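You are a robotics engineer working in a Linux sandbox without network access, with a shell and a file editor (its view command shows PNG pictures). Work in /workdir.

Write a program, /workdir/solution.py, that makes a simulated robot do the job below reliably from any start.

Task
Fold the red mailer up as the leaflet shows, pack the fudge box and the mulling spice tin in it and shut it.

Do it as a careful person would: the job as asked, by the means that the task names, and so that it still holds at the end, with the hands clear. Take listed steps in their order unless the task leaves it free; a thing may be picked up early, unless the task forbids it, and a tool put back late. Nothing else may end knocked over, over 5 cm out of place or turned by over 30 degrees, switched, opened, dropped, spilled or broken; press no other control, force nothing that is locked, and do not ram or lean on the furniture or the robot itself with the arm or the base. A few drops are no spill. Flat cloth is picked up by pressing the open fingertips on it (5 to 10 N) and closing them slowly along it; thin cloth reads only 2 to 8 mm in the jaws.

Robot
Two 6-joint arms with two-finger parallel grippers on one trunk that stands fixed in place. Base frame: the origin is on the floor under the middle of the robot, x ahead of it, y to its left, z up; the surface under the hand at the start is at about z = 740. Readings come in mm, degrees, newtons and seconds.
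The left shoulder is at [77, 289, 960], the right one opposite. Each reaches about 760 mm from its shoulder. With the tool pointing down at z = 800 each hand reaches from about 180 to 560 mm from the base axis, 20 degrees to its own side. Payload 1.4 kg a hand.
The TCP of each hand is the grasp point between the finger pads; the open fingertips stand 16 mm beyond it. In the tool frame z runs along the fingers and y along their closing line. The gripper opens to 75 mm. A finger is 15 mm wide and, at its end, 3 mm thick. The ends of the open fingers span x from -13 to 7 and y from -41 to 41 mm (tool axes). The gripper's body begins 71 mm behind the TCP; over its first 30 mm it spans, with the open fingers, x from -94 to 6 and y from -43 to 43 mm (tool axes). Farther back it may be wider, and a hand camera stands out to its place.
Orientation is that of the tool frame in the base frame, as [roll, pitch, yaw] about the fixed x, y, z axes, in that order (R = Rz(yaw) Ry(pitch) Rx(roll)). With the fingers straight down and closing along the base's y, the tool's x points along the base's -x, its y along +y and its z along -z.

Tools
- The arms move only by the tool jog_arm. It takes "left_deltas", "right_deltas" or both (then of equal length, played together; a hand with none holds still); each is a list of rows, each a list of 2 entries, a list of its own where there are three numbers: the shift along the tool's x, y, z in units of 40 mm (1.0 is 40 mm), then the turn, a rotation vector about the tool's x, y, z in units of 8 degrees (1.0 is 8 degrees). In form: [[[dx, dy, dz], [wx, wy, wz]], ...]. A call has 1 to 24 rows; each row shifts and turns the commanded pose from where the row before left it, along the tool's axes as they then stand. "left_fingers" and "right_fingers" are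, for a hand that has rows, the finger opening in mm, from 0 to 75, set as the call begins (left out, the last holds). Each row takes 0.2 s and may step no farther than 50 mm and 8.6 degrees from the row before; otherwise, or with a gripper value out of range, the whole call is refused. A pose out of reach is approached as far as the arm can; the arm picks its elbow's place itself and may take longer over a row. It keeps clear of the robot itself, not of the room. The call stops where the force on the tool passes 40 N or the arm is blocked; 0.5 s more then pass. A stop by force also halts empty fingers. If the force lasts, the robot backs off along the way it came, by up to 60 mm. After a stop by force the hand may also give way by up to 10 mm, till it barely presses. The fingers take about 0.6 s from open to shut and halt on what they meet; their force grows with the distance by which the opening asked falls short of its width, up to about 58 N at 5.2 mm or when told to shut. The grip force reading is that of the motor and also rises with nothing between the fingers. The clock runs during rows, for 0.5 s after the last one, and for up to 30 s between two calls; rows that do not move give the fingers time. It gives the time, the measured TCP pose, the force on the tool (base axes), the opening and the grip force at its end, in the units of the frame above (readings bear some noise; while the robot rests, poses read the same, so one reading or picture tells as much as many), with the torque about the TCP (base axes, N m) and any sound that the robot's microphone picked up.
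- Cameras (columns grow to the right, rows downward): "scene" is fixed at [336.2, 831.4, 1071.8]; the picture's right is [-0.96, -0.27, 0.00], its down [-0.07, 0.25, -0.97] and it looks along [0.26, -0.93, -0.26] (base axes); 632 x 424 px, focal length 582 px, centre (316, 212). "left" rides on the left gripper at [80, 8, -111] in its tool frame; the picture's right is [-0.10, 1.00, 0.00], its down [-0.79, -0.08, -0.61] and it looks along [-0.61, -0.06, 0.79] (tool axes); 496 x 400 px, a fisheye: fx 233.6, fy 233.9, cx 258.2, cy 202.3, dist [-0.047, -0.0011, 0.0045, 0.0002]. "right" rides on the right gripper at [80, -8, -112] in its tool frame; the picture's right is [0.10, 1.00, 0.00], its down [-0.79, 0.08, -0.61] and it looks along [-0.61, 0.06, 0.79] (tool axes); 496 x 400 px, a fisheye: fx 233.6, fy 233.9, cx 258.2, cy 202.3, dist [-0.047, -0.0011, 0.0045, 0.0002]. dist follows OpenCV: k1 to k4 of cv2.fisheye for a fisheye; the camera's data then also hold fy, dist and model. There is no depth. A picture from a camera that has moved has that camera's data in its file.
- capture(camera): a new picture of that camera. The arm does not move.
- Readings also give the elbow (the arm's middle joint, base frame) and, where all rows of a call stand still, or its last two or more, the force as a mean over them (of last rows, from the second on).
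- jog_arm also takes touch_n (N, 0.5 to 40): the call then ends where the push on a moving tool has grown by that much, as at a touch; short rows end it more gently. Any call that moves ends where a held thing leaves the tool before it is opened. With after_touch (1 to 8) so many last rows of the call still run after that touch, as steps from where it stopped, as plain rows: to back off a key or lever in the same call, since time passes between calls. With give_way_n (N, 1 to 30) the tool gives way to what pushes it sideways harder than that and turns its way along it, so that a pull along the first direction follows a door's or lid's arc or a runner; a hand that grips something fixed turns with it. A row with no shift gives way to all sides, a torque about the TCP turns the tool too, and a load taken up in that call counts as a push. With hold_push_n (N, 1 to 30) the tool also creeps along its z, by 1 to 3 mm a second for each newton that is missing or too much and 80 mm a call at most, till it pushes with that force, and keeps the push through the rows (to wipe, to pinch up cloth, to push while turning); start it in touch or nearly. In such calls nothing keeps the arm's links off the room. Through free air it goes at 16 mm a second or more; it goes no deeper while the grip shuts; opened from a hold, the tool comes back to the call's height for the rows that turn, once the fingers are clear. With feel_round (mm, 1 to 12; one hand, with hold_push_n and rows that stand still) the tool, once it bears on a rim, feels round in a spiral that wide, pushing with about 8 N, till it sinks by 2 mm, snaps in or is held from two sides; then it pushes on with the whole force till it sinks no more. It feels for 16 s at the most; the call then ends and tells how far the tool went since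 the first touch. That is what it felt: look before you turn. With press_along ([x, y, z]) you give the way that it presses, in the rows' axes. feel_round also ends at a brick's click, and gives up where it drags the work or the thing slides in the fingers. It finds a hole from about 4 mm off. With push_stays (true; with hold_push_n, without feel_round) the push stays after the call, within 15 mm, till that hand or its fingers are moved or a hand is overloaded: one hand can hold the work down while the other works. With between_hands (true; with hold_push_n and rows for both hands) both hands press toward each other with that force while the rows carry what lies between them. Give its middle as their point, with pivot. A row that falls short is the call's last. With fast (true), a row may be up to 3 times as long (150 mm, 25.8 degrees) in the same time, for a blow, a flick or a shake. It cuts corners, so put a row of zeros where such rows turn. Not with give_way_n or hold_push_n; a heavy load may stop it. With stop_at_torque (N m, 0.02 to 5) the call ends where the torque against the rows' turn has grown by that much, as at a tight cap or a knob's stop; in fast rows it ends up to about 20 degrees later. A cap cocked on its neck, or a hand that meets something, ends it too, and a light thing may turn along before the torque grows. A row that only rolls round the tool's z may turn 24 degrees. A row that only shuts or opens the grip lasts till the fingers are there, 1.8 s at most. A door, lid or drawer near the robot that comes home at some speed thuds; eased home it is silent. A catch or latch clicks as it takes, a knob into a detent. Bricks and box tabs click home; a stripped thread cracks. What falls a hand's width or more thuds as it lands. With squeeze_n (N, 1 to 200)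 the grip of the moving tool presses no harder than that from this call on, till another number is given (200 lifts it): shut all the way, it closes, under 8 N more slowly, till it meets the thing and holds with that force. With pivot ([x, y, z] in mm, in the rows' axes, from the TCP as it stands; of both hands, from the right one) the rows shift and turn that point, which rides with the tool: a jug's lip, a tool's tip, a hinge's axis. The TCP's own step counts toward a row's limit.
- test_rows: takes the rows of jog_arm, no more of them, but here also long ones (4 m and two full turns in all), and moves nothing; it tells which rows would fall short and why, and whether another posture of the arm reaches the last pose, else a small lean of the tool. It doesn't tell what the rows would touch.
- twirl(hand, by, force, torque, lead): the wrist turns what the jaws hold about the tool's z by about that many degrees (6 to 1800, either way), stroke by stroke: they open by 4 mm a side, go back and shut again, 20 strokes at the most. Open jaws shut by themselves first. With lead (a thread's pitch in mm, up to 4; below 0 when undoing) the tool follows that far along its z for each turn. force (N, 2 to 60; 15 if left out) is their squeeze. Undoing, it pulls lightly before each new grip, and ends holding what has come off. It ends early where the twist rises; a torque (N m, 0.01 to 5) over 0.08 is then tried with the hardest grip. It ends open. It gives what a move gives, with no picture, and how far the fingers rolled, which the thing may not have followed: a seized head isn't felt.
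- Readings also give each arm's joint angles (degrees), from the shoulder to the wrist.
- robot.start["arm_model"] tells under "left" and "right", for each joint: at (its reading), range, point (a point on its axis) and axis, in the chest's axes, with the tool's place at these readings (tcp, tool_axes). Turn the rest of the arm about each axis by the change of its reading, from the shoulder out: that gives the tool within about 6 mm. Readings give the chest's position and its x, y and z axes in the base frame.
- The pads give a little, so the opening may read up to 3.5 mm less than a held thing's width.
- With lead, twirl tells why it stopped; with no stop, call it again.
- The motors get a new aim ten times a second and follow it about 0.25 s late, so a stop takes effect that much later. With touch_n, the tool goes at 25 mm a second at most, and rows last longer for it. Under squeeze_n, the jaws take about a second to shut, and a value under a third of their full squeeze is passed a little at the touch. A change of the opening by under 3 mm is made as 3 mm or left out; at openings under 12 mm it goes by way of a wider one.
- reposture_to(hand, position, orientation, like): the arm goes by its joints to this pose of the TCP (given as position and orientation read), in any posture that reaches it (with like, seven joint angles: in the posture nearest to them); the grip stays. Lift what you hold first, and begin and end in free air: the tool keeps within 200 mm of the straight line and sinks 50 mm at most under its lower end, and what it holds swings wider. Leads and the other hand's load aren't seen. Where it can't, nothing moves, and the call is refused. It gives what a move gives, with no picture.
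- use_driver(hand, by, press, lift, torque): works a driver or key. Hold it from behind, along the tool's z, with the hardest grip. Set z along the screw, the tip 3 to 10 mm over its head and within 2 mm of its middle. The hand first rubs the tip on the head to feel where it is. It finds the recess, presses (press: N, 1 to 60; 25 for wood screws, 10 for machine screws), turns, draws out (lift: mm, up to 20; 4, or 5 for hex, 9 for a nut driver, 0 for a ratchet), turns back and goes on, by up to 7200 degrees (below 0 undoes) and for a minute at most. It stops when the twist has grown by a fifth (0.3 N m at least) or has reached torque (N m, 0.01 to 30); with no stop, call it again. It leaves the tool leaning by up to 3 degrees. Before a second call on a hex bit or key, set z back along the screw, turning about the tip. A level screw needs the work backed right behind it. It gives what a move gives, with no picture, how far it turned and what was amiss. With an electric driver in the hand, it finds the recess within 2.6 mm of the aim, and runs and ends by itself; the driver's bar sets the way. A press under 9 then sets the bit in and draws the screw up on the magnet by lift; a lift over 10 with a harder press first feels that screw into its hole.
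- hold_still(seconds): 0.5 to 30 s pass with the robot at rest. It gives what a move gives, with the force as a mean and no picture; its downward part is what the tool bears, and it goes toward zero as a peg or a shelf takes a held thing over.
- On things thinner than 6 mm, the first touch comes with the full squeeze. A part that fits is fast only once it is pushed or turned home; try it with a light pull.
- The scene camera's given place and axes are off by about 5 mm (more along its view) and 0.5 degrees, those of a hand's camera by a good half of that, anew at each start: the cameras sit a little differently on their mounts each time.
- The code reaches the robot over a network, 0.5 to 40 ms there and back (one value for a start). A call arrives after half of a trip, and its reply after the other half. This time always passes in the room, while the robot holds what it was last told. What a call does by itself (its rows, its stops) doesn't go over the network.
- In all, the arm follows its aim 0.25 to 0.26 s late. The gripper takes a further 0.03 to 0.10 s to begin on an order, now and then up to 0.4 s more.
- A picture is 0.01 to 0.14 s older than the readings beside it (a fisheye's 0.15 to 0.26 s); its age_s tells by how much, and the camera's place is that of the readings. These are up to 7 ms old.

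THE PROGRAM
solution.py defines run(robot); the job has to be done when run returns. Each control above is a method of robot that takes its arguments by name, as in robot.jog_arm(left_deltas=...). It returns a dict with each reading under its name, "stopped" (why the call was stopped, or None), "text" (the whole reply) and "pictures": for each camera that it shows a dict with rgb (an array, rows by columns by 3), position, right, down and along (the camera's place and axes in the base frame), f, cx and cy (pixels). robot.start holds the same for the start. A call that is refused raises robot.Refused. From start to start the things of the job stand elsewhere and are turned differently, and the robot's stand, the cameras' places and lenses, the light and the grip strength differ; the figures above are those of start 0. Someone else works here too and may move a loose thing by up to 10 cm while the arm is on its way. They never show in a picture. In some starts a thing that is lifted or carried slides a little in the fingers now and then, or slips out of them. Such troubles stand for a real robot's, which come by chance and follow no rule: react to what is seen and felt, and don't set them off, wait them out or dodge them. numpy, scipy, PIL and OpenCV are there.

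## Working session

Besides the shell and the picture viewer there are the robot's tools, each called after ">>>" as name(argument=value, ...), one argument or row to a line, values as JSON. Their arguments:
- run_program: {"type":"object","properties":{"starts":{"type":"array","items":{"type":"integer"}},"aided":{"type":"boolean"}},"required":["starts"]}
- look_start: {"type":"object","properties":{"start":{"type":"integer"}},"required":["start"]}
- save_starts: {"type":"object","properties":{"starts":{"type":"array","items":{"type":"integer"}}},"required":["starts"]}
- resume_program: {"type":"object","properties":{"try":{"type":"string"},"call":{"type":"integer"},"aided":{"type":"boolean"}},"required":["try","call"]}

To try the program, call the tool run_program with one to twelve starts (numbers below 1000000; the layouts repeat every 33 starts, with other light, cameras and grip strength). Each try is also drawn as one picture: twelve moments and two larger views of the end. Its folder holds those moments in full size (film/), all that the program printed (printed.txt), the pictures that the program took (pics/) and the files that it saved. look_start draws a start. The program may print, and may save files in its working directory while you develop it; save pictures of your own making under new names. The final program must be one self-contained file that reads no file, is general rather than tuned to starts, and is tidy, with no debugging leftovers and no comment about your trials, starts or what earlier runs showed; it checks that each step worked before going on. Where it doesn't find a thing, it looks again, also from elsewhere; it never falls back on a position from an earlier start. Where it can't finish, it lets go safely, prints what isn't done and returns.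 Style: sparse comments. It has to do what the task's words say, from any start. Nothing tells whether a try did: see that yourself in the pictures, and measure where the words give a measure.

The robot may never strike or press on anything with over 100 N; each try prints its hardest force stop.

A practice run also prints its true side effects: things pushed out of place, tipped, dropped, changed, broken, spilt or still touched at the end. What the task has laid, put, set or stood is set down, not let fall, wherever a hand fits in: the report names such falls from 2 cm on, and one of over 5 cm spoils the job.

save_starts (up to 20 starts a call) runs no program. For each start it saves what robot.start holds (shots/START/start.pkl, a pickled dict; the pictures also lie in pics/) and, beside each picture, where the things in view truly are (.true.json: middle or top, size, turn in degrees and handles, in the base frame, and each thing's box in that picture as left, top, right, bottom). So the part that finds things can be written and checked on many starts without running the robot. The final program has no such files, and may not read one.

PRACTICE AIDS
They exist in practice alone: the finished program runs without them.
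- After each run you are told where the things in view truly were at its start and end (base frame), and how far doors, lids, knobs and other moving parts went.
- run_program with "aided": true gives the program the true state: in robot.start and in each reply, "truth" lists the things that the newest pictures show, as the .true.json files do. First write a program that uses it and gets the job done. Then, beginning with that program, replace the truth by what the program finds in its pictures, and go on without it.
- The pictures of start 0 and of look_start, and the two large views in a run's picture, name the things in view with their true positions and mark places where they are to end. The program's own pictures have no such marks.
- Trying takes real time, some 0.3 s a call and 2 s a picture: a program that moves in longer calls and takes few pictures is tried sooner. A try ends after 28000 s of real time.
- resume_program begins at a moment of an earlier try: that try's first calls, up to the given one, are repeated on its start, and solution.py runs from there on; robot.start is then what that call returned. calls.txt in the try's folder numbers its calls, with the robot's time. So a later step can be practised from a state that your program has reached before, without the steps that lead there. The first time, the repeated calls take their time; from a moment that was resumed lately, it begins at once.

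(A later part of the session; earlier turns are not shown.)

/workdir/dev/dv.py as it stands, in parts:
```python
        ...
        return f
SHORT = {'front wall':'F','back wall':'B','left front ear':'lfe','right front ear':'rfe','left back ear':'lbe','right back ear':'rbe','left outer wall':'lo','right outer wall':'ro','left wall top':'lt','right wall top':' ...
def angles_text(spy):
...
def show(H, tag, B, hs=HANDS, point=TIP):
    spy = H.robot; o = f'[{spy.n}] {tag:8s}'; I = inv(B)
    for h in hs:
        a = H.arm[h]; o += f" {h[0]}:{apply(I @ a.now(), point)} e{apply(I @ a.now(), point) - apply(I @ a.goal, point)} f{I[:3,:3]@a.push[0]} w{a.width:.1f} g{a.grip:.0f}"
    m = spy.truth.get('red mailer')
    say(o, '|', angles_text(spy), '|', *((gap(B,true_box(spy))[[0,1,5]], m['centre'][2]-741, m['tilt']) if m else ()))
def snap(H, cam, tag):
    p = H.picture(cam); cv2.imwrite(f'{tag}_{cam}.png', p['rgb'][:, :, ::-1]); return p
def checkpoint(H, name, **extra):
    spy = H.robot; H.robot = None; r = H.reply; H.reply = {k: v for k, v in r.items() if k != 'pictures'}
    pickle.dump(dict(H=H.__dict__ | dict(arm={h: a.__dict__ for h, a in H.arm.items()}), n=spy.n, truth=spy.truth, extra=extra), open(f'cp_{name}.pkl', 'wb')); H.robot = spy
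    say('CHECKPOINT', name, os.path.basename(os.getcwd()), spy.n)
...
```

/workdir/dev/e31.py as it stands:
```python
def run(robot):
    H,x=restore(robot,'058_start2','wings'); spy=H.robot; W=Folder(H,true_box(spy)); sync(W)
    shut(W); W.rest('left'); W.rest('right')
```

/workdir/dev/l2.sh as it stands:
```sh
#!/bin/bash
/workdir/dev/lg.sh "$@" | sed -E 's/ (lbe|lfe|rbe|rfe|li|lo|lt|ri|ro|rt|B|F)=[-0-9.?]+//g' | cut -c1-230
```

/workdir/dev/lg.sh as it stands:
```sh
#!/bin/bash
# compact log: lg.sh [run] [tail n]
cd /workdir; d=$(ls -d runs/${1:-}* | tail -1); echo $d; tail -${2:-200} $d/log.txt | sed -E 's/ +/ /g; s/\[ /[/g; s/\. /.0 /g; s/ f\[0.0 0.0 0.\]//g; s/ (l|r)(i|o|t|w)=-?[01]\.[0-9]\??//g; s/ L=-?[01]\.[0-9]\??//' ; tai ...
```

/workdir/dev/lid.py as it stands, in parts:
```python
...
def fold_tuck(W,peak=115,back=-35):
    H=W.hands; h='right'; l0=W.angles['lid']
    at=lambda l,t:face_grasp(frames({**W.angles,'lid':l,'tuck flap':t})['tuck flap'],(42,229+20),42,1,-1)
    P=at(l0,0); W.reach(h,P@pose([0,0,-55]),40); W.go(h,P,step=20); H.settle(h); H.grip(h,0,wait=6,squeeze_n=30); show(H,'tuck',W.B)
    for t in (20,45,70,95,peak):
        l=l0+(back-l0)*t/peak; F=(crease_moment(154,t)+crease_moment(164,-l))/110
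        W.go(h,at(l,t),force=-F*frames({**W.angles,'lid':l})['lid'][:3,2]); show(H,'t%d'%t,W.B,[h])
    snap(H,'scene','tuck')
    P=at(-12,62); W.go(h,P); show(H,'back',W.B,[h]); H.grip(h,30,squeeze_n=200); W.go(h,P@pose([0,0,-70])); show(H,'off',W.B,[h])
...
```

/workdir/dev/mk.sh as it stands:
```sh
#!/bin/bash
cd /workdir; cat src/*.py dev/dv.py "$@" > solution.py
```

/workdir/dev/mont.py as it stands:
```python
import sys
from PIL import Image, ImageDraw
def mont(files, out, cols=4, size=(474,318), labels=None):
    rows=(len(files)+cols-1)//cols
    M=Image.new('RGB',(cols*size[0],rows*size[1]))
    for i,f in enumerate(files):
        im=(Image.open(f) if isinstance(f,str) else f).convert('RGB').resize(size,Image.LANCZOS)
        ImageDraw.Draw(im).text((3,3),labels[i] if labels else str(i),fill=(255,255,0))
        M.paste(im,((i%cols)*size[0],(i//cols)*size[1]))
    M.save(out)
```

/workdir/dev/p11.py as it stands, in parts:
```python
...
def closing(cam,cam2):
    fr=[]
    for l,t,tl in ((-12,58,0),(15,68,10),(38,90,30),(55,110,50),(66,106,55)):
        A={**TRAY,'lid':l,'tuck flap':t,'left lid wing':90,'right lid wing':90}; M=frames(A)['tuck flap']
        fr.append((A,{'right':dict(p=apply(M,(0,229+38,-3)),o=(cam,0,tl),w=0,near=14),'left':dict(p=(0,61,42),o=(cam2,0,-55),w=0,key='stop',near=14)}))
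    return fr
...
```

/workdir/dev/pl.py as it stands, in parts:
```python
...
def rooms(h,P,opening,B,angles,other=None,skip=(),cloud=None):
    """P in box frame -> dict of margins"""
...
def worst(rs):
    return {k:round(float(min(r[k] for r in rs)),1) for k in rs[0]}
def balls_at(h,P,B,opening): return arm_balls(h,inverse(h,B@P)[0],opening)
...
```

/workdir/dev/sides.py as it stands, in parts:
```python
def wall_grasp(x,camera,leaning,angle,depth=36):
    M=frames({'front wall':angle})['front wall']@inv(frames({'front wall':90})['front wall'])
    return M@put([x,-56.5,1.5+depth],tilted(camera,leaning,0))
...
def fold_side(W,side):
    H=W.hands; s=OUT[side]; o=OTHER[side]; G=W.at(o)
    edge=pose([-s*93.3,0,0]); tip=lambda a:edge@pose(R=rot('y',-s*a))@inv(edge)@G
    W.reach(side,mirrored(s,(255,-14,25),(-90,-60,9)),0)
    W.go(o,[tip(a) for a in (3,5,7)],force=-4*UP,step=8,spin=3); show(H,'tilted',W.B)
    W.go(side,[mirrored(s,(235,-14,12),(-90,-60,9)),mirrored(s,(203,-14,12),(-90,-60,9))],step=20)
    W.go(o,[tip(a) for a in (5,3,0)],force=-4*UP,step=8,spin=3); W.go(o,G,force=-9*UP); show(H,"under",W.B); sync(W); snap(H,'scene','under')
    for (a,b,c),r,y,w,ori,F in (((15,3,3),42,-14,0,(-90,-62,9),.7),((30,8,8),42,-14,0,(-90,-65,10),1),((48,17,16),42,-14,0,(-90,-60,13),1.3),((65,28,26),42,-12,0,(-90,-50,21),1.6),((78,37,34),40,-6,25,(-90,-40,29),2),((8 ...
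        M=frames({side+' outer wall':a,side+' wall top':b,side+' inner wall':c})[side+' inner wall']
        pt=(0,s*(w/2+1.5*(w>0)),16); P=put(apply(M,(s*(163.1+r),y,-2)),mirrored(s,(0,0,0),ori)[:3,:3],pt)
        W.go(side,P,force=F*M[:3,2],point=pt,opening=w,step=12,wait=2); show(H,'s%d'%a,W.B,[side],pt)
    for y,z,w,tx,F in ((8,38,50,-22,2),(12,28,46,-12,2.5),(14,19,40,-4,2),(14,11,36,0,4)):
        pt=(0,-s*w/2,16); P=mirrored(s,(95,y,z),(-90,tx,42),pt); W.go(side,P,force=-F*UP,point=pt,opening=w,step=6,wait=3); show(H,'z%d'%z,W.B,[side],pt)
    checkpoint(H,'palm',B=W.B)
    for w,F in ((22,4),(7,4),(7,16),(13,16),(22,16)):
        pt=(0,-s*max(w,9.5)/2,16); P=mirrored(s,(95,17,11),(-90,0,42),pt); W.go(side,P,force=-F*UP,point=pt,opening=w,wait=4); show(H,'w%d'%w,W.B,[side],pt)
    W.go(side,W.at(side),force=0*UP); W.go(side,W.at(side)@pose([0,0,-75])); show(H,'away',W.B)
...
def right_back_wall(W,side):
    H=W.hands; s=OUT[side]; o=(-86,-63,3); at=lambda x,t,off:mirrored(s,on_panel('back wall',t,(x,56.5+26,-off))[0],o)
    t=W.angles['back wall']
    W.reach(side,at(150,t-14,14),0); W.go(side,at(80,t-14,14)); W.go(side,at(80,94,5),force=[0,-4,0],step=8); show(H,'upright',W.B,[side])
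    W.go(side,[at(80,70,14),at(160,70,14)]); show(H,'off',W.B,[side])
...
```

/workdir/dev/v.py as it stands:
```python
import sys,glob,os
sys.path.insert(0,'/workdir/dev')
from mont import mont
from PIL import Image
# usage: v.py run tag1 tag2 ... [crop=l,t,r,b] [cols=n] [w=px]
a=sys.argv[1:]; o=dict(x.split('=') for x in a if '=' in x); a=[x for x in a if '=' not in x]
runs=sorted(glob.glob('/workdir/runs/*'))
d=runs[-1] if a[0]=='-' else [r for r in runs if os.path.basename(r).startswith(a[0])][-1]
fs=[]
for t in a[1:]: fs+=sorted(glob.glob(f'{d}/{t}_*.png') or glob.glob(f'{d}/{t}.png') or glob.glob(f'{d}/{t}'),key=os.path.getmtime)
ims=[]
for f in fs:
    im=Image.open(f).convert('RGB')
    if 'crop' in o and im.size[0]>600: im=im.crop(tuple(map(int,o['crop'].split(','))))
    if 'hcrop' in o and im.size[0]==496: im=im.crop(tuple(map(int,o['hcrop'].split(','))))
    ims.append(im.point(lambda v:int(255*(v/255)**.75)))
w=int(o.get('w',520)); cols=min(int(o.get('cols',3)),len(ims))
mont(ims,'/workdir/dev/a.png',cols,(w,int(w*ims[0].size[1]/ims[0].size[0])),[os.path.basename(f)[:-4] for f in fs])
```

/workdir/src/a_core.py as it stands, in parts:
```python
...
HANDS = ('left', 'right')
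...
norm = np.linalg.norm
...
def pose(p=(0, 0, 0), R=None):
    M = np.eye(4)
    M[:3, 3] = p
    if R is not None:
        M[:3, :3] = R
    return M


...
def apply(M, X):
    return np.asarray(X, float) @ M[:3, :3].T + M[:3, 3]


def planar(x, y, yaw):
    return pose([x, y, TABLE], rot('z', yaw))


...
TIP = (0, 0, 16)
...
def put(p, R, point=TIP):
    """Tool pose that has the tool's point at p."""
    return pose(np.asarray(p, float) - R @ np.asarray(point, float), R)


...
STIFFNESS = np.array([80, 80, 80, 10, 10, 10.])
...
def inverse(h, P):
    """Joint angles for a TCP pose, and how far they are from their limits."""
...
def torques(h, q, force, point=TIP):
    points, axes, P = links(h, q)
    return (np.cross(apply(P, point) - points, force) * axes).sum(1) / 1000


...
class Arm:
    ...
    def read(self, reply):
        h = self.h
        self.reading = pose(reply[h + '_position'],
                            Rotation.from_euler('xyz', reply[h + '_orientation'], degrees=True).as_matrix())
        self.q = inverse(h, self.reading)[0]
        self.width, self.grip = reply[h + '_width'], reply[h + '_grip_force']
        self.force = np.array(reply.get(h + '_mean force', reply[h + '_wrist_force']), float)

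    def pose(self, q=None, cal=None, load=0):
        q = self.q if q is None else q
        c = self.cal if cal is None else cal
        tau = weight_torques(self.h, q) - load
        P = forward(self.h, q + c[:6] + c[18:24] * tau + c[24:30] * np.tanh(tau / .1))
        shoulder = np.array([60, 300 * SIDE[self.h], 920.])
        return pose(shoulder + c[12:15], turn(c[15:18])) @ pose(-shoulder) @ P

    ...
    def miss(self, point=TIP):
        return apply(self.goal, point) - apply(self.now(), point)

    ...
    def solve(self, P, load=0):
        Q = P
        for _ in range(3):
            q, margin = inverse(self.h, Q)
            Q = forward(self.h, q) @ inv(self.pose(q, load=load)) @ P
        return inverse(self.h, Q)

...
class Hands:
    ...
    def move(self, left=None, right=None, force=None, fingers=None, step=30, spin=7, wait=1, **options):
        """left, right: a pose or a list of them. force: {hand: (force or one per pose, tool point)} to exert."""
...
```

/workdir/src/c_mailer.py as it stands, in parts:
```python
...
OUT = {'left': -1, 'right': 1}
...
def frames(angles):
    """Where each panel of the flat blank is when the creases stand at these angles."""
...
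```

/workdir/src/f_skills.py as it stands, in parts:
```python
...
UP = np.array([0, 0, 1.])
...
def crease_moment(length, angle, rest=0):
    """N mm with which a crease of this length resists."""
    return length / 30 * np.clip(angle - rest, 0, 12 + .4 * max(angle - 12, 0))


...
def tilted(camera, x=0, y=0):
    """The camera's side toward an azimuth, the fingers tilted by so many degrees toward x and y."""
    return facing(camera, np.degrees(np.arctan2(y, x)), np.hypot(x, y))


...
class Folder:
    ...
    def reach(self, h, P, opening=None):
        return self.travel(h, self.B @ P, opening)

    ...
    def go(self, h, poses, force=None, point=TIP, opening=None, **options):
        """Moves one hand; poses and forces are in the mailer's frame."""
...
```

```bash
cd /workdir
cat dev/pl.py | head -60; cat dev/opt.py | head -60; dev/l2.sh 060 40
```

```text
import glob
for f in sorted(glob.glob('/workdir/src/[a-c]_*.py')): exec(open(f).read())
np.set_printoptions(precision=1, suppress=True, linewidth=220)
def canon(x,y=0,yaw=0): return planar(x,y,-90+yaw)
def rooms(h,P,opening,B,angles,other=None,skip=(),cloud=None):
    """P in box frame -> dict of margins"""
    W=B@P; q,m=inverse(h,W); b=arm_balls(h,q,opening)
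    X=card_dots(angles) if cloud is None else cloud
    f,body=hull_gaps(P,opening,X)
    Xt=apply(inv(P),X); neartip=(Xt[:,2]>16-22)&(np.abs(Xt[:,0]+5)<30)&(np.abs(Xt[:,1])<opening/2+20)&(Xt[:,2]<40)
    fin=hull_gaps(P,opening,card_dots(angles,skip))[0].min() if skip else (f[~neartip].min())
    low=min(apply(P,c)[:,2].min() for c,_ in BODY_HULLS)
    bb=np.c_[apply(inv(B),b[:16,:3]),b[:16,3]]
    arm=(norm(bb[:,None,:3]-X[None,::5],axis=2)-bb[:,3:]).min()
    r=dict(joint=m,stand=stand_gap(h,b),body=body.min()-1.5,finger=fin-1.5,table=low,arm=arm)
    if other is not None: r['other']=ball_gap(b,other)
    return r
def worst(rs):
    return {k:round(float(min(r[k] for r in rs)),1) for k in rs[0]}
def balls_at(h,P,B,opening): return arm_balls(h,inverse(h,B@P)[0],opening)
def draw(items,angles,fn='/workdir/dev/a.png',views=((0,0),(90,0),(0,90)),scale=1.1,size=520):
    ims=[]
    for az,el in views:
        V=rot('x',-90+el)@rot('z',-az); im=np.full((size,size,3),255,np.uint8)
        pr=lambda X:(lambda Y:np.c_[size/2+Y[:,0]*scale,size*.72-Y[:,1]*scale-(el>45)*size*.2])(np.asarray(X,float)@V.T).astype(np.int32)
        for n,M in frames(angles).items():
            o=np.array(PANELS[n][3],float); cv2.polylines(im,[pr(apply(M,np.c_[o,np.full(len(o),1.5)]))],True,(0,0,200),1,cv2.LINE_AA)
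        for (P,op),col in zip(items,((200,0,0),(0,130,0),(0,0,0),(150,0,150))):
            for c,_ in hand_hulls(op): cv2.polylines(im,[cv2.convexHull(pr(apply(P,c)))],True,col,1,cv2.LINE_AA)
        ims.append(im)
    im=np.hstack(ims)
    if fn: cv2.imwrite(fn,im)
    return im
exec(open('/workdir/src/f_skills.py').read())
def score(w,wt=dict(joint=1.2,stand=1,body=1.2,table=1.2,other=1,finger=2.5,arm=1)):
    v=np.array([w[k]*wt[k] for k in w]); return float(-4*np.log(np.exp(-np.clip(v,-100,200)/4).sum()))
def optimise(f,x0,sig,lo=None,hi=None,n=24,it=18,seed=0):
    rng=np.random.default_rng(seed); m=np.array(x0,float); s=np.array(sig,float); best=(f(m)[0],m.copy())
    for _ in range(it):
        X=m+s*rng.standard_normal((n,len(m)))
        if lo is not None: X=np.clip(X,lo,hi)
        v=np.array([f(x)[0] for x in X]); o=np.argsort(-v)[:n//4]
        if v[o[0]]>best[0]: best=(v[o[0]],X[o[0]].copy())
        s=.7*s+.3*np.sqrt(((X[o]-m)**2).mean(0)); m=X[o].mean(0)
    return best[1],f(best[1])
def face(M,spot,psi,s,flip=1):
    """grasp on a back-wall-like panel (radial +y), hand leaning psi toward s*x"""
    u=np.array([s*np.sin(np.radians(psi)),np.cos(np.radians(psi)),0]); z=-u; x=flip*np.array([-s*u[1],s*u[0],0])
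    return M@put([*spot,1.5],np.column_stack([x,np.cross(z,x),z]))
exec(open('/workdir/dev/pl.py').read())
from functools import lru_cache
WANT=dict(joint=(16,4),stand=(28,6),body=(14,4),finger=(3.5,1.2),table=(14,4),arm=(25,8),other=(30,7))
_cl={}
def cloud(A):
    k=tuple(sorted(A.items()))
    if k not in _cl: _cl[k]=card_dots(A)
    return _cl[k]
def margins(h,P,opening,B,X,point=TIP,near=20):
    q,m=inverse(h,B@P); b=arm_balls(h,q,opening)
    Xt=apply(inv(P),X); k=norm(Xt-[0,0,-70],axis=1)<170; Xt=Xt[k]
    r=dict(joint=m,stand=stand_gap(h,b),body=50,finger=20)
    if len(Xt):
        f,body=hull_gaps(np.eye(4),opening,Xt); far=norm(Xt-point,axis=1)>near
        r['body']=min(50,body.min()-1.5); r['finger']=min(20,f[far].min()-1.5) if far.any() else 20
    r['table']=min(min(apply(P,c)[:,2].min() for c,_ in BODY_HULLS),(b[9:16,2]-b[9:16,3]).min()-TABLE,min(apply(P,c[c[:,2]<10])[:,2].min() for c,_ in hand_hulls(opening)[:2])+10)
    bb=apply(inv(B),b[:16,:3]); r['arm']=(norm(bb[:,None]-X[None,::9],axis=2)-b[:16,3:]).min()
    return r,b
def soft(r): return [np.logaddexp(0,(WANT[k][0]-v)/WANT[k][1]*2-2)/2 for k,v in r.items()]
def to_lean(R):
    z=R[:,2]; tilt=np.degrees(np.arccos(-z[2])); az=np.degrees(np.arctan2(z[1],z[0])); roll=yaw_of(lean(az,tilt).T@R)
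    return np.array([wrap(az+180-roll),az,tilt])
def ori(v):
    """camera azimuth, and tilt of the fingers toward box x and y"""
    return facing(v[0],np.degrees(np.arctan2(v[2],v[1])),np.hypot(v[1],v[2]))
def solve(fr,B,smooth=70,free_box=None,nfev=25,quiet=False):
    """fr: list of (angles,{h:dict(p,o=(cam,tx,ty),w,point,key,slide)}); equal keys share their variables"""
    var={}
    for i,(A,hs) in enumerate(fr):
        for h,s in hs.items():
            s['k']=s.get('key',(h,i)); var.setdefault(s['k'],np.r_[s['o'],np.zeros(len(s.get('slide',[])))])
    ks=list(var); at=np.cumsum([0]+[len(var[k]) for k in ks]); ix={k:slice(at[i],at[i+1]) for i,k in enumerate(ks)}
    x0=np.r_[np.concatenate([var[k] for k in ks]),B]; memo={}
    fb=np.array(free_box if free_box is not None else (1e-3,)*3,float)
    def one(i,h,x):
        A,hs=fr[i]; s=hs[h]; v=x[ix[s['k']]]; key=(i,h,v.tobytes(),x[-3:].tobytes())
        if key not in memo:
            p=np.array(s['p'],float)+sum((v[3+j]*unit(d) for j,d in enumerate(s.get('slide',[]))),np.zeros(3))
            P=put(p,ori(v),s.get('point',TIP)); memo[key]=(*margins(h,P,s.get('w',0),planar(*x[-3:]),cloud(A),s.get('point',TIP),s.get('near',20)),P,p)
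        return memo[key]
    def f(x,rep=False):
        res=[]; last={}
        for i,(A,hs) in enumerate(fr):
            o={h:one(i,h,x) for h in hs}
            for h,s in hs.items():
                v=x[ix[s['k']]]; res+=soft(o[h][0]); res+=list((v[:3]-s['o'])/s.get('keep',250)); res+=[v[3+j]/norm(d) for j,d in enumerate(s.get('slide',[]))]
                if h in last: res+=list((v[:3]-last[h])/smooth)
                last[h]=v[:3]
            g=ball_gap(o['left'][1],o['right'][1]) if len(o)==2 else 99
            res+=soft(dict(other=g))
            if rep: print(i,' | '.join(f"{h[0]} p{o[h][3].round()} o{x[ix[hs[h]['k']]][:3].round()} "+' '.join(f'{k[0]}{v:.0f}' for k,v in o[h][0].items() if v<WANT[k][0]) for h in hs),f'other {g:.0f}' if g<30 else '')
        return np.r_[res,(x[-3:]-B)/fb]
    n=len(x0)-(3 if free_box is None else 0); full=lambda y:np.r_[y,x0[n:]]
    def jac(y):
        r0=f(full(y)); return np.column_stack([(f(full(y+1.*e))-f(full(y-1.*e)))/2 for e in np.eye(n)])
    o=least_squares(lambda y:f(full(y)),x0[:n],jac,max_nfev=nfev,x_scale=20); x=full(o.x)
    print('cost %.2f'%o.cost,'box',x[-3:].round())
    if not quiet: f(x,True)
    return o.cost,x,[[(one(i,h,x)[2],hs[h].get('w',0)) for h in hs] for i,(A,hs) in enumerate(fr)]
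def film(fr,poses,which=None,views=((90,0),(0,90)),size=330,scale=.7):
runs/060_start2
[471] touch l:[0.0 61.2 42.0 ] e[0.0 0.2 0.0 ] w0.0 g41 r:[1.4 47.1 200.6] e[1.4 1.3 2.4] w0.0 g40 | lw=94.9 L=-5.5 rw=94.9 T=53.6 | [-0.0 -0.0 0.] 0.0 0
[472] c2 l:[1.0 62.5 42.5] e[1.0 1.5 0.5] w0.0 g41 r:[0.6 27.8 193.6] e[0.6 3.3 1.9] f[0.0 -0.0 -0.8] w0.0 g40 | lw=94.9 rw=94.9 T=57.0 | [0.0 -0.0 -0.] 0.0 0
[473] c11 l:[-1.7 61.2 41.0 ] e[-1.7 0.2 -1.0 ] f[-0.0 -0.4 -0.2] w0.0 g41 r:[0.3 5.9 182.0 ] e[0.3 2.5 1.9] f[-0.0 -0.1 -1.7] w0.0 g40 | lw=94.9 L=10.0 rw=94.9 T=67.1 | [0.1 0.0 0.0 ] 0.0 0
[474] c22 l:[1.5 61.2 41.9] e[1.5 0.2 -0.1] f[0.2 -0.5 -0.1] w0.0 g41 r:[0.6 -11.2 168.2] e[0.6 5.6 4.1] f[0.0 0.2 -2.3] w0.0 g40 | lw=94.9 L=18.5 rw=94.9 T=76.5 | [-0.0 -0.1 0.1] 0.0 0
[475] c32 l:[0.9 60.8 42.0 ] e[0.9 -0.2 0.0 ] f[-0.0 -0.4 -0.0 ] w0.0 g41 r:[0.3 -30.8 145.2] e[0.3 0.4 0.9] f[0.1 0.4 -2.9] w0.0 g40 | lw=94.9 L=31.8 rw=94.9 T=85.1 | [0.0 -0.0 -0.] 0.0 0
[476] c41 l:[-0.9 60.8 41.5] e[-0.9 -0.2 -0.5] f[-0.0 -0.4 -0.0 ] w0.0 g42 r:[0.3 -40.0 124.4] e[0.3 -1.0 -0.6] f[0.1 1.3 -3.1] w0.0 g39 | lw=94.9 L=42.0 rw=94.9 T=96.1 | [0.0 -0.1 0.0 ] 0.0 0
[477] c49 l:[-0.7 61.3 42.8] e[-0.7 0.3 0.8] f[-0.0 -0.4 -0.0 ] w0.0 g42 r:[-1.0 -44.8 101.3] e[-1.0 -2.0 -7.1] f[0.1 2.2 -3.1] w0.0 g39 | lw=94.9 L=54.1 rw=94.9 T=100.0 | [-0.0 3.7 -0.3] 0.0 0
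[478] c55 l:[-0.3 61.3 42.8] e[-0.3 0.3 0.8] f[-0.0 -0.4 -0.0 ] w0.0 g41 r:[-0.6 -44.3 95.1] e[-0.6 -0.2 -1.6] f[0.0 1.8 -0.8] w0.0 g39 | lw=94.9 L=50.2 rw=94.9 T=104.9 | [0.3 4.0 -0.2] 0.0 0
[479] c59 l:[0.9 61.2 42.7] e[0.9 0.2 0.7] f[-0.0 -0.4 -0.0 ] w0.0 g41 r:[1.0 -42.7 88.6] e[1.0 2.9 -0.7] f[0.1 1.6 -0.1] w0.0 g40 | lw=94.9 L=25.0 rw=94.9 T=61.8 | [0.3 4.0 -0.1] 0.0 0
[480] c63 l:[0.9 61.3 42.5] e[0.9 0.3 0.5] f[-0.0 -0.4 -0.0 ] w0.0 g41 r:[-1.1 -44.1 82.4] e[-1.1 3.0 0.3] f[0.0 0.1 1.4] w0.0 g40 | lw=94.9 L=25.0 rw=94.9 T=56.7 | [0.3 4.0 -0.1] 0.0 0
[481] c67 l:[0.8 61.3 42.5] e[0.8 0.3 0.5] f[-0.0 -0.4 -0.0 ] w0.0 g41 r:[0.6 -47.0 77.5] e[0.6 1.7 2.6] f[0.2 -1.3 2.5] w0.0 g40 | lw=94.9 L=25.0 rw=94.9 T=56.7 | [0.3 4.0 -0.1] 0.0 0
[482] c71 l:[0.8 61.4 42.4] e[0.8 0.4 0.4] f[-0.0 -0.4 -0.0 ] w0.0 g41 r:[0.6 -50.7 67.9] e[0.6 0.2 0.2] f[0.2 -1.6 2.4] w0.0 g40 | lw=94.9 L=25.0 rw=94.9 T=56.7 | [0.3 4.0 -0.1] 0.0 0
CHECKPOINT in 060_start2 483
[484] eased l:[0.3 61.0 40.6] e[0.3 -0.0 -1.4] w0.0 g41 r:[-0.9 -61.2 70.5] e[-0.9 -0.4 -0.2] w0.0 g40 | lw=94.9 L=25.0 rw=94.9 T=56.7 | [0.3 3.9 -0.1] 0.0 0
[485] left l:[0.3 61.0 40.6] e[0.3 -0.0 -1.4] w0.0 g41 r:[0.5 -86.2 127.1] e[0.5 -0.4 -0.6] w0.0 g40 | lw=94.9 L=25.0 rw=94.9 T=56.7 | [0.3 3.8 -0.2] 0.0 0
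[488] p25 r:[0.5 18.6 150.3] e[0.5 0.9 1.2] w0.0 g40 | lw=94.8 L=25.4 rw=94.9 T=56.7 | [-0.1 0.0 -0.0 ] 0.0 0
[489] p78 r:[-0.7 -30.2 84.5] e[-0.7 4.8 -0.9] f[0.0 0.0 -3.] w0.0 g40 | lw=94.8 L=76.8 rw=94.9 T=56.5 | [-1.7 -9.6 2.2] 0.0 0
[490] p85 r:[-0.5 -35.6 71.0 ] e[-0.5 1.3 -3.2] f[0.0 0.0 -5.] w0.0 g40 | lw=94.8 L=86.0 rw=94.9 T=48.9 | [-2.3 -13.2 2.2] 0.0 0
[491] p90 r:[-0.8 -35.6 70.1] e[-0.8 1.8 4.0 ] f[0.0 0.0 -8.] w0.0 g40 | lw=94.8 L=86.7 rw=94.9 T=40.2 | [-2.3 -13.2 2.2] 0.0 0
[492] p90 r:[-0.9 -34.3 69.9] e[-0.9 3.0 3.8] f[0.0 0.0 -14.] w0.0 g40 | lw=94.8 L=87.0 rw=94.9 T=36.6 | [-2.3 -13.2 2.2] 0.0 0
[494] done l:[3.1 99.9 68.9] e[3.1 -1.1 1.9] w0.0 g41 r:[-0.6 -36.7 118.9] e[-0.6 1.6 2.8] w0.0 g40 | lw=94.8 L=56.3 rw=94.9 T=43.8 | [-2.8 -14.4 2.2] 0.0 0
```

```bash
cd /workdir; cat >> dev/lid.py <<'E'
def compliance(a,point=TIP):
    J=np.array([torques(a.h,a.q,d,point) for d in np.eye(3)]); return 1000*(J/STIFFNESS)@J.T
def straddle(A,l,t,r,d,off=0):
    F=frames({**A,'lid':l,'tuck flap':t}); p1=apply(F['tuck flap'],(0,229+r,0)); p2=apply(F['lid'],(0,229-d,-off))
    v=p2-p1; return put((p1+p2)/2,tilted(180,0,np.degrees(np.arctan2(v[2],v[1])))),norm(v),F
def shut(W):
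    H=W.hands; l0,t0=W.angles['lid'],W.angles['tuck flap']
    S=put((0,58,35),tilted(180,0,-55)); W.reach('left',pose([0,25,10])@S,0); W.go('left',S,step=10); show(H,'stop',W.B)
    r=28
    def first(l,t,tl,w,off=0):
        M=frames({**W.angles,'lid':l,'tuck flap':t})['tuck flap']; R=tilted(180,0,tl)
        return put(apply(M,(0,229+r,-off)),R,(0,-np.sign(R[1,1])*w/2,16)),w
    keys=[(l0,t0,*first(l0,t0,10,60)),(10,66,*first(10,66,10,60)),(22,76,*first(22,76,10,60)),(32,84,*first(32,84,12,60))]
    for l,t,d,off in ((40,92,36,6),(46,100,36,0),(51,107,36,0),(55,112,36,0),(59,114,36,0),(63,114,36,0),(67,112,36,0)):
        keys.append((l,t,*straddle(W.angles,l,t,r,d,off)[:2]))
    W.reach('right',first(l0,t0,10,60,20)[0],60)
    extra={h:np.zeros(3) for h in HANDS}
    for l,t,P,w in keys:
        F=frames({**W.angles,'lid':l,'tuck flap':t}); fn=3.5*(t-t0)/r
        f2=max(0,(crease_moment(164,l-l0)*.8-fn*(r+109.6*np.cos(np.radians(t))))/74) if l>35 else 0
        f=W.B[:3,:3]@(fn*F['tuck flap'][:3,2]+f2*F['lid'][:3,2])*.7
        back=-W.B[:3,1]*max(0,f@W.B[:3,1]-1.5)
        H.move(left=W.B@S,right=W.B@P,force={'right':(f+extra['right'],TIP),'left':(back+extra['left'],TIP)},fingers={'right':w},step=10,wait=1); show(H,'c%d/%d'%(l,t),W.B)
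        if l in (40,55,63): snap(H,'right','c%d'%l); snap(H,'scene','c%d'%l)
        for h in HANDS:
            a=H.arm[h]; m=a.miss()
            if norm(m)>1.5: extra[h]+=.6*np.linalg.solve(compliance(a),m)
    checkpoint(H,'in',B=W.B)
    R=tilted(180,0,3)
    def top(l,w,off=0): return put(apply(frames({**W.angles,'lid':l})['lid'],(0,229-34,-off)),R,(0,np.sign(R[1,1])*w/2,16))
    for l,w,F in ((68,60,2),(76,64,3),(84,64,4),(90,64,6),(90,64,12)):
        W.go('right',top(l,w),force=-F*UP,point=(0,np.sign(R[1,1])*w/2,16),opening=w,step=6,wait=2); show(H,'p%d'%l,W.B,['right'])
    W.go('right',top(90,64,50)); W.go('left',pose([0,40,25])@S); show(H,'done',W.B); snap(H,'right','done'); snap(H,'scene','done')
E
cat > dev/p14.py <<'E'
exec(open('/workdir/dev/pl.py').read()); 
def say(*a): print(*a)
exec(open('/workdir/dev/lid.py').read())
A={'front wall':90,'back wall':90,'left lid wing':95,'right lid wing':95}
for s in OUT: A.update({s+' front ear':90,s+' back ear':90,s+' outer wall':90,s+' wall top':90,s+' inner wall':90})
B=planar(395,-42,-20); S=put((0,58,35),tilted(180,0,-55))
for l,t,d,off in ((40,92,36,6),(46,100,36,0),(51,107,36,0),(55,112,36,0),(59,114,36,0),(63,114,36,0),(67,112,36,0)):
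    P,w,F=straddle(A,l,t,28,d,off); a={**A,'lid':l,'tuck flap':t}
    print(l,t,round(w),np.degrees(np.arcsin(P[1,2])).round(),apply(F['tuck flap'],(0,284,0)),worst([rooms('right',P,w,B,a,balls_at('left',S,B,0))]))
E
python3 dev/p14.py; dev/mk.sh dev/flat.py dev/walls.py dev/sides.py dev/lid.py dev/e31.py
```

```text
40 92 51 -6.0 [  0.  -55.8 112.7] {'joint': 11.8, 'stand': 115.0, 'body': 42.8, 'finger': 13.7, 'table': 187.5, 'arm': 142.8, 'other': 66.3}
46 100 44 -2.0 [  0.  -54.3  95.8] {'joint': 20.5, 'stand': 125.0, 'body': 39.5, 'finger': 10.9, 'table': 179.8, 'arm': 139.6, 'other': 74.1}
51 107 41 5.0 [  0.  -50.7  82.9] {'joint': 32.3, 'stand': 137.5, 'body': 38.3, 'finger': 9.5, 'table': 169.5, 'arm': 138.3, 'other': 80.1}
55 112 39 11.0 [  0.  -47.1  74. ] {'joint': 40.8, 'stand': 145.5, 'body': 37.6, 'finger': 11.3, 'table': 158.5, 'arm': 137.4, 'other': 80.9}
59 114 38 16.0 [  0.  -45.6  66.4] {'joint': 47.9, 'stand': 142.2, 'body': 37.3, 'finger': 10.7, 'table': 148.3, 'arm': 137.0, 'other': 81.3}
63 114 38 20.0 [  0.  -45.5  59.3] {'joint': 54.1, 'stand': 133.8, 'body': 37.3, 'finger': 10.7, 'table': 138.3, 'arm': 136.8, 'other': 81.7}
67 112 39 23.0 [  0.  -46.8  52.3] {'joint': 59.5, 'stand': 125.7, 'body': 37.6, 'finger': 11.3, 'table': 128.8, 'arm': 136.9, 'other': 81.3}
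```

>>> resume_program(
  try="058_start2",
  call=467,
  aided=true,
)

```text
start 2: the program crashed; ended at 740 s after 2 calls; force stops 0; side effects: none; picture: runs/061_start2/film.png
truly, at the start (base frame, mm): red mailer middle [394.0, 55.0, 741.0], turned -88.0 degrees; fudge box middle [485.0, 322.0, 749.0], turned 28.0 degrees; red mailer inside top [398.0, 55.0, 743.0], turned -88.0 degrees; mulling spice tin middle [320.0, -296.0, 749.0], turned -126.0 degrees; red mailer right front ear middle [312.0, -63.0, 741.0], turned to -0.0 degrees (shut 90.0, open 0.0); red mailer right inner wall middle [402.0, -139.0, 741.0], turned to 0.0 degrees (shut 90.0, open 0.0); red mailer right wall top middle [401.0, -105.0, 741.0], turned to 0.0 degrees (shut 90.0, open 0.0); red mailer right outer wall middle [399.0, -70.0, 741.0], turned to -0.0 degrees (shut 90.0, open 0.0); red mailer front wall middle [306.0, 51.0, 741.0], turned to 0.0 degrees (shut 90.0, open 0.0); red mailer right back ear middle [485.0, -56.0, 741.0], turned to 0.0 degrees (shut 90.0, open 0.0); red mailer back wall middle [482.0, 59.0, 741.0], turned to -0.0 degrees (shut 90.0, open 0.0); red mailer right lid wing middle [573.0, -43.0, 741.0], turned to 0.0 degrees (shut 90.0, open 0.0); red mailer left front ear middle [303.0, 166.0, 741.0], turned to -0.0 degrees (shut 90.0, open 0.0); red mailer left outer wall middle [389.0, 180.0, 741.0], turned to -0.0 degrees (shut 90.0, open 0.0); red mailer lid middle [568.0, 62.0, 741.0], turned to -0.0 degrees (shut 90.0, open 0.0); red mailer left inner wall middle [386.0, 249.0, 741.0], turned to 0.0 degrees (shut 90.0, open 0.0)
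truly, at the end (base frame, mm): red mailer middle [395.0, -42.0, 741.0], turned -20.0 degrees; fudge box middle [403.0, -47.0, 752.0], turned -19.0 degrees; red mailer inside top [397.0, -38.0, 743.0], turned -20.0 degrees; mulling spice tin middle [398.0, -50.0, 770.0], turned -19.0 degrees; red mailer back wall middle [414.0, 11.0, 773.0], turned to 89.7 degrees (shut 90.0, open 0.0); red mailer lid middle [416.0, 17.0, 859.0], turned to -5.5 degrees (shut 90.0, open 0.0); red mailer front wall middle [377.0, -95.0, 773.0], turned to 90.3 degrees (shut 90.0, open 0.0); red mailer right wall top middle [480.0, -72.0, 805.0], turned to 78.6 degrees (shut 90.0, open 0.0); red mailer right lid wing middle [484.0, -32.0, 862.0], turned to 94.9 degrees (shut 90.0, open 0.0); red mailer left inner wall middle [314.0, -13.0, 774.0], turned to 89.6 degrees (shut 90.0, open 0.0); red mailer right inner wall middle [477.0, -71.0, 775.0], turned to 100.6 degrees (shut 90.0, open 0.0); red mailer left wall top middle [310.0, -12.0, 805.0], turned to 89.8 degrees (shut 90.0, open 0.0); red mailer left outer wall middle [307.0, -11.0, 773.0], turned to 89.6 degrees (shut 90.0, open 0.0); red mailer left lid wing middle [333.0, 22.0, 862.0], turned to 94.9 degrees (shut 90.0, open 0.0); red mailer right outer wall middle [483.0, -73.0, 773.0], turned to 89.7 degrees (shut 90.0, open 0.0); red mailer tuck flap middle [411.0, 2.0, 932.0], turned to 53.6 degrees (shut 90.0, open 0.0)
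truly, parts that move: red mailer right front ear turns from 90 (shut) to 0 (open) degrees: -0 at the start, -0 to -0 on the way, -0 at the end; red mailer right inner wall turns from 90 (shut) to 0 (open) degrees: 0 at the start, 0 to 100.6 on the way, 100.6 at the end; red mailer right wall top turns from 90 (shut) to 0 (open) degrees: 0 at the start, 0 to 78.6 on the way, 78.6 at the end; red mailer right outer wall turns from 90 (shut) to 0 (open) degrees: -0 at the start, -0 to 89.7 on the way, 89.7 at the end; red mailer front wall turns from 90 (shut) to 0 (open) degrees: 0 at the start, 0 to 90.3 on the way, 90.3 at the end; red mailer right back ear turns from 90 (shut) to 0 (open) degrees: 0 at the start, 0 to 0 on the way, 0 at the end; red mailer back wall turns from 90 (shut) to 0 (open) degrees: -0 at the start, -0 to 89.7 on the way, 89.7 at the end; red mailer right lid wing turns from 90 (shut) to 0 (open) degrees: 0 at the start, 0 to 94.9 on the way, 94.9 at the end
Traceback (most recent call last):
  File "solution.py", line 1096, in run
    shut(W); W.rest('left'); W.rest('right')
    ~~~~^^^
  File "solution.py", line 1076, in shut
    W.reach('right',first(l0,t0,10,60,20)[0],60)
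    ~~~~~~~^^^^^^^^^^^^^^^^^^^^^^^^^^^^^^^^^^^^^
  File "solution.py", line 676, in reach
    return self.travel(h, self.B @ P, opening)
           ~~~~~~~~~~~^^^^^^^^^^^^^^^^^^^^^^^^
  File "solution.py", line 673, in travel
    return self.hands.move(**{h: best[1]}, fingers=fingers, step=45, spin=8.3, squeeze_n=200)
           ~~~~~~~~~~~~~~~^^^^^^^^^^^^^^^^^^^^^^^^^^^^^^^^^^^^^^^^^^^^^^^^^^^^^^^^^^^^^^^^^^^
  File "solution.py", line 333, in move
    aims[h], heading[h] = self.aims_for(h, poses[h], pushes, point)
                          ~~~~~~~~~~~~~^^^^^^^^^^^^^^^^^^^^^^^^^^^^
  File "solution.py", line 359, in aims_for
    raise Trouble('a pose is out of the %s arm\'s reach' % h)
<run_path>.Trouble: a pose is out of the right arm's reach
```

```bash
cd /workdir; dev/l2.sh; python3 dev/v.py - c40 c55 c63 done cols=4 w=400
```

```text
runs/061_start2
[469] stop l:[-1.1 58.4 31.8] e[-1.1 0.4 -3.2] w0.0 g41 r:[24.8 -53.7 109.3] e[1.9 -0.2 1.9] w40.5 g0 | lw=94.9 L=-5.5 rw=94.9 T=53.6 | [-0.0 -0.0 0.] 0.0 0
  File "solution.py", line 1076, in shut
    W.reach('right',first(l0,t0,10,60,20)[0],60)
    ~~~~~~~^^^^^^^^^^^^^^^^^^^^^^^^^^^^^^^^^^^^^
  File "solution.py", line 676, in reach
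    return self.travel(h, self.B @ P, opening)
           ~~~~~~~~~~~^^^^^^^^^^^^^^^^^^^^^^^^
  File "solution.py", line 673, in travel
    return self.hands.move(**{h: best[1]}, fingers=fingers, step=45, spin=8.3, squeeze_n=200)
           ~~~~~~~~~~~~~~~^^^^^^^^^^^^^^^^^^^^^^^^^^^^^^^^^^^^^^^^^^^^^^^^^^^^^^^^^^^^^^^^^^^
  File "solution.py", line 333, in move
    aims[h], heading[h] = self.aims_for(h, poses[h], pushes, point)
                          ~~~~~~~~~~~~~^^^^^^^^^^^^^^^^^^^^^^^^^^^^
  File "solution.py", line 359, in aims_for
    raise Trouble('a pose is out of the %s arm\'s reach' % h)
<run_path>.Trouble: a pose is out of the right arm's reachTraceback (most recent call last):
  File "/workdir/dev/v.py", line 18, in <module>
    mont(ims,'/workdir/dev/a.png',cols,(w,int(w*ims[0].size[1]/ims[0].size[0])),[os.path.basename(f)[:-4] for f in fs])
                                                ~~~^^^
IndexError: list index out of range
```

```bash
cd /workdir; cat >> dev/p14.py <<'E'
for B in (planar(395,-42,-20),planar(370,-60,-20),planar(370,-80,0)):
  print(B[:2,3])
  for l,t,off in ((-8,54,20),(10,66,0),(22,76,0),(32,84,0)):
    o=[]
    for tx,ty in ((0,10),(0,20),(10,10),(15,15),(20,10),(20,20),(20,0)):
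        M=frames({**A,'lid':l,'tuck flap':t})['tuck flap']; R=tilted(180,tx,ty)
        P=put(apply(M,(0,229+28,-off)),R,(0,-np.sign(R[1,1])*30,16)); o.append(round(inverse('right',B@P)[1]))
    print(l,o)
E
python3 dev/p14.py | tail -15
```

```text
[395. -42.]
-8 [-7, 10, 3, 17, 12, 31, -8]
10 [15, 30, 25, 37, 34, 48, 18]
22 [22, 36, 32, 42, 40, 53, 26]
32 [28, 40, 37, 47, 45, 58, 32]
[370. -60.]
-8 [4, 23, 15, 28, 24, 40, 4]
10 [21, 34, 29, 40, 37, 50, 23]
22 [27, 38, 35, 45, 42, 55, 30]
32 [31, 42, 39, 49, 47, 59, 35]
[370. -80.]
-8 [6, 18, 20, 32, 32, 43, 20]
10 [18, 26, 30, 40, 42, 51, 33]
22 [23, 30, 35, 45, 47, 55, 38]
32 [27, 33, 39, 49, 51, 58, 43]
```

```bash
cd /workdir; python3 - <<'E'
s=open('dev/lid.py').read()
s=s.replace("R=tilted(180,0,tl)\n        return put(apply(M,(0,229+r,-off))","R=tilted(180,max(0,tl-10),tl)\n        return put(apply(M,(0,229+r,-off))")
s=s.replace("first(l0,t0,10,60)),(10,66,*first(10,66,10,60)),(22,76,*first(22,76,10,60)),(32,84,*first(32,84,12,60))","first(l0,t0,20,60)),(10,66,*first(10,66,16,60)),(22,76,*first(22,76,10,60)),(32,84,*first(32,84,4,56))").replace("first(l0,t0,10,60,20)","first(l0,t0,20,60,20)")
open('dev/lid.py','w').write(s)
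E
dev/mk.sh dev/flat.py dev/walls.py dev/sides.py dev/lid.py dev/e31.py
```

```text
(no output)
```

>>> resume_program(
  try="058_start2",
  call=467,
  aided=true,
)

```text
start 2: the program ran to its end; ended at 774 s after 32 calls; force stops 0; side effects: none; picture: runs/062_start2/film.png
truly, at the start (base frame, mm): red mailer middle [394.0, 55.0, 741.0], turned -88.0 degrees; fudge box middle [485.0, 322.0, 749.0], turned 28.0 degrees; red mailer inside top [398.0, 55.0, 743.0], turned -88.0 degrees; mulling spice tin middle [320.0, -296.0, 749.0], turned -126.0 degrees; red mailer right front ear middle [312.0, -63.0, 741.0], turned to -0.0 degrees (shut 90.0, open 0.0); red mailer right inner wall middle [402.0, -139.0, 741.0], turned to 0.0 degrees (shut 90.0, open 0.0); red mailer right wall top middle [401.0, -105.0, 741.0], turned to 0.0 degrees (shut 90.0, open 0.0); red mailer right outer wall middle [399.0, -70.0, 741.0], turned to -0.0 degrees (shut 90.0, open 0.0); red mailer front wall middle [306.0, 51.0, 741.0], turned to 0.0 degrees (shut 90.0, open 0.0); red mailer right back ear middle [485.0, -56.0, 741.0], turned to 0.0 degrees (shut 90.0, open 0.0); red mailer back wall middle [482.0, 59.0, 741.0], turned to -0.0 degrees (shut 90.0, open 0.0); red mailer right lid wing middle [573.0, -43.0, 741.0], turned to 0.0 degrees (shut 90.0, open 0.0); red mailer left front ear middle [303.0, 166.0, 741.0], turned to -0.0 degrees (shut 90.0, open 0.0); red mailer left outer wall middle [389.0, 180.0, 741.0], turned to -0.0 degrees (shut 90.0, open 0.0); red mailer lid middle [568.0, 62.0, 741.0], turned to -0.0 degrees (shut 90.0, open 0.0); red mailer left inner wall middle [386.0, 249.0, 741.0], turned to 0.0 degrees (shut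 90.0, open 0.0)
truly, at the end (base frame, mm): red mailer middle [392.0, -49.0, 741.0], turned -18.0 degrees; fudge box middle [400.0, -53.0, 752.0], turned -17.0 degrees; mulling spice tin middle [395.0, -56.0, 770.0], turned -17.0 degrees; red mailer tuck flap middle [374.0, -105.0, 868.0], turned to 45.4 degrees (shut 90.0, open 0.0); red mailer front wall middle [374.0, -102.0, 773.0], turned to 90.7 degrees (shut 90.0, open 0.0); red mailer right lid wing middle [467.0, -77.0, 820.0], turned to 94.9 degrees (shut 90.0, open 0.0); red mailer lid middle [396.0, -38.0, 838.0], turned to 50.9 degrees (shut 90.0, open 0.0); red mailer left lid wing middle [315.0, -27.0, 820.0], turned to 94.8 degrees (shut 90.0, open 0.0); red mailer right wall top middle [478.0, -77.0, 805.0], turned to 78.6 degrees (shut 90.0, open 0.0); red mailer left wall top middle [306.0, -21.0, 805.0], turned to 89.7 degrees (shut 90.0, open 0.0); red mailer right inner wall middle [474.0, -76.0, 775.0], turned to 100.6 degrees (shut 90.0, open 0.0); red mailer right outer wall middle [481.0, -78.0, 773.0], turned to 89.7 degrees (shut 90.0, open 0.0); red mailer left inner wall middle [310.0, -22.0, 774.0], turned to 89.6 degrees (shut 90.0, open 0.0); red mailer left outer wall middle [303.0, -20.0, 773.0], turned to 89.6 degrees (shut 90.0, open 0.0); red mailer back wall middle [409.0, 4.0, 773.0], turned to 91.2 degrees (shut 90.0, open 0.0)
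truly, parts that move: red mailer right front ear turns from 90 (shut) to 0 (open) degrees: -0 at the start, -0 to -0 on the way, -0 at the end; red mailer right inner wall turns from 90 (shut) to 0 (open) degrees: 0 at the start, 0 to 100.6 on the way, 100.6 at the end; red mailer right wall top turns from 90 (shut) to 0 (open) degrees: 0 at the start, 0 to 78.6 on the way, 78.6 at the end; red mailer right outer wall turns from 90 (shut) to 0 (open) degrees: -0 at the start, -0 to 89.7 on the way, 89.7 at the end; red mailer front wall turns from 90 (shut) to 0 (open) degrees: 0 at the start, 0 to 91.2 on the way, 90.7 at the end; red mailer right back ear turns from 90 (shut) to 0 (open) degrees: 0 at the start, 0 to 0 on the way, 0 at the end; red mailer back wall turns from 90 (shut) to 0 (open) degrees: -0 at the start, -0 to 91.2 on the way, 91.2 at the end; red mailer right lid wing turns from 90 (shut) to 0 (open) degrees: 0 at the start, 0 to 94.9 on the way, 94.9 at the end
```

```bash
cd /workdir; dev/l2.sh; python3 dev/v.py - c40 c55 c63 done cols=4 w=400
```

```text
runs/062_start2
[469] stop l:[-1.1 58.4 31.8] e[-1.1 0.4 -3.2] w0.0 g41 r:[24.8 -53.7 109.3] e[1.9 -0.2 1.9] w40.5 g0 | lw=94.9 L=-5.5 rw=94.9 T=53.6 | [-0.0 -0.0 0.] 0.0 0
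[472] c-5/53 l:[-1.8 59.4 33.6] e[-1.8 1.4 -1.4] w0.0 g41 r:[-0.6 79.2 203.2] e[0.3 2.8 -0.4] w60.5 g0 | lw=94.9 L=-4.2 rw=94.9 T=55.1 | [-0.1 0.0 0.0 ] 0.0 0
[473] c10/66 l:[0.8 58.7 33.3] e[0.8 0.7 -1.7] f[0.3 -0.3 0.0 ] w0.0 g41 r:[-0.8 40.7 189.9] e[-0.4 0.2 0.8] f[-0.0 -0.7 -0.8] w60.2 g0 | lw=94.9 L=11.8 rw=94.9 T=60.5 | [-0.1 -0.1 0.0 ] 1.0 0
[474] c22/76 l:[1.9 58.5 35.0 ] e[1.9 0.5 0.0 ] f[0.1 -0.3 0.3] w0.0 g41 r:[0.1 21.5 172.1] e[0.1 3.6 2.9] f[-0.0 -0.2 -1.6] w60.5 g0 | lw=94.9 L=21.7 rw=94.9 T=71.4 | [-0.0 -0.0 -0.] 0.0 0
[475] c32/84 l:[-2.4 57.8 32.1] e[-2.4 -0.2 -2.9] f[-0.1 -0.3 0.3] w0.0 g42 r:[-0.8 -0.3 147.9] e[-0.8 -1.5 -0.9] f[-0.0 0.5 -2.5] w56.4 g0 | lw=94.9 L=34.8 rw=94.9 T=79.4 | [0.0 -0.0 0.] 0.0 0
[476] c40/92 l:[-1.8 58.1 33.5] e[-1.8 0.1 -1.5] f[0.1 -0.9 0.7] w0.0 g42 r:[-0.7 -11.4 129.9] e[-0.7 -1.6 1.4] f[0.1 1.7 -2.5] w51.6 g1 | lw=94.9 L=42.5 rw=94.9 T=83.6 | [0.0 0.0 0.1] 0.0 0
[479] c46/100 l:[1.6 57.9 35.5] e[1.6 -0.1 0.5] f[0.3 -1.5 0.8] w0.0 g42 r:[-0.7 -21.9 115.5] e[-0.7 -5.2 -2.3] f[0.1 2.5 -3.0 ] w43.7 g1 | lw=94.9 L=51.2 rw=94.9? T=91.2 | [0.1 -0.1 0.0 ] 0.0 0
[480] c51/107 l:[1.7 58.2 35.9] e[1.7 0.2 0.9] f[0.1 -1.9 0.8] w0.0 g41 r:[-0.8 -26.4 108.6] e[-0.8 -6.9 -1.8] f[0.1 3.4 -2.7] w41.0 g2 | lw=94.9 L=56.4 rw=94.9? T=93.5 | [-0.0 0.4 0.0 ] 0.0 0
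[481] c55/112 l:[0.9 58.2 35.2] e[0.9 0.2 0.2] f[-0.1 -2.3 0.7] w0.0 g41 r:[-0.6 -28.7 101.8] e[-0.6 -7.3 -2.7] f[0.0 4.3 -2.7] w38.6 g2 | lw=94.9 L=60.5 rw=94.9? T=98.7 | [-0.1 0.4 -0.0 ] 0.0 0
[484] c59/114 l:[-0.9 58.6 34.4] e[-0.9 0.6 -0.6] f[-0.1 -2.5 0.7] w0.0 g41 r:[-0.6 -30.6 99.6] e[-0.6 -7.1 0.7] f[-0.1 5.2 -2.4] w38.6 g3 | lw=94.9 L=62.6 rw=94.9? T=97.7 | [-0.1 0.3 -0.1] 0.0 0
[485] c63/114 l:[-0.4 58.5 35.1] e[-0.4 0.5 0.1] f[-0.1 -2.7 0.7] w0.0 g42 r:[-0.6 -33.6 93.1] e[-0.6 -7.8 -0.1] f[-0.2 6.4 -3.1] w38.6 g3 | lw=94.9 L=67.0 rw=94.9? T=95.0 | [-0.2 0.4 -0.1] 0.0 0
[488] c67/112 l:[0.0 61.1 34.9] e[0.0 3.1 -0.1] f[-0.1 -2.7 0.7] w0.0 g41 r:[-0.0 -34.6 85.7] e[-0.0 -6.5 -1.6] f[-0.3 7.7 -3.7] w38.6 g3 | lw=94.9 L=71.7 rw=94.9? T=91.6 | [-0.0 3.1 0.2] 1.0 0
CHECKPOINT in 062_start2 488
[489] p68 r:[-1.7 -43.7 91.5] e[-1.7 -1.2 -1.4] f[0.0 0.0 -2.] w59.7 g0 | lw=94.9 L=67.7 rw=94.9? T=54.5 | [0.0 -2.9 0.4] 0.0 0
[490] p76 r:[0.3 -48.5 81.9] e[0.3 -0.5 -1.0 ] f[0.0 0.0 -3.] w63.7 g0 | lw=94.9 L=75.4 rw=94.9? T=54.1 | [-0.0 -2.9 0.4] 0.0 0
[491] p84 r:[0.3 -51.2 68.9] e[0.3 -1.1 -3.6] f[0.0 0.0 -4.] w63.7 g1 | lw=94.8 L=85.9 rw=94.9? T=51.7 | [0.2 -3.7 0.4] 0.0 0
[492] p90 r:[-0.1 -50.6 68.0 ] e[-0.1 0.1 3.3] f[0.0 0.0 -6.] w63.7 g0 | lw=94.8 L=86.6 rw=94.9? T=42.6 | [0.2 -3.7 0.4] 0.0 0
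[493] p90 r:[0.0 -50.5 68.0 ] e[0.0 0.2 3.3] f[0.0 0.0 -12.] w63.7 g0 | lw=94.8 L=86.8 rw=94.9? T=39.0 | [0.2 -3.7 0.4] 0.0 0
[495] done l:[-1.5 98.5 55.3] e[-1.5 0.5 -4.7] w0.0 g41 r:[-0.4 -49.2 115.6] e[-0.4 1.2 1.0 ] w63.7 g0 | lw=94.8 L=58.1 rw=94.9? T=44.7 | [-0.0 -4.7 0.5] 0.0 0
```

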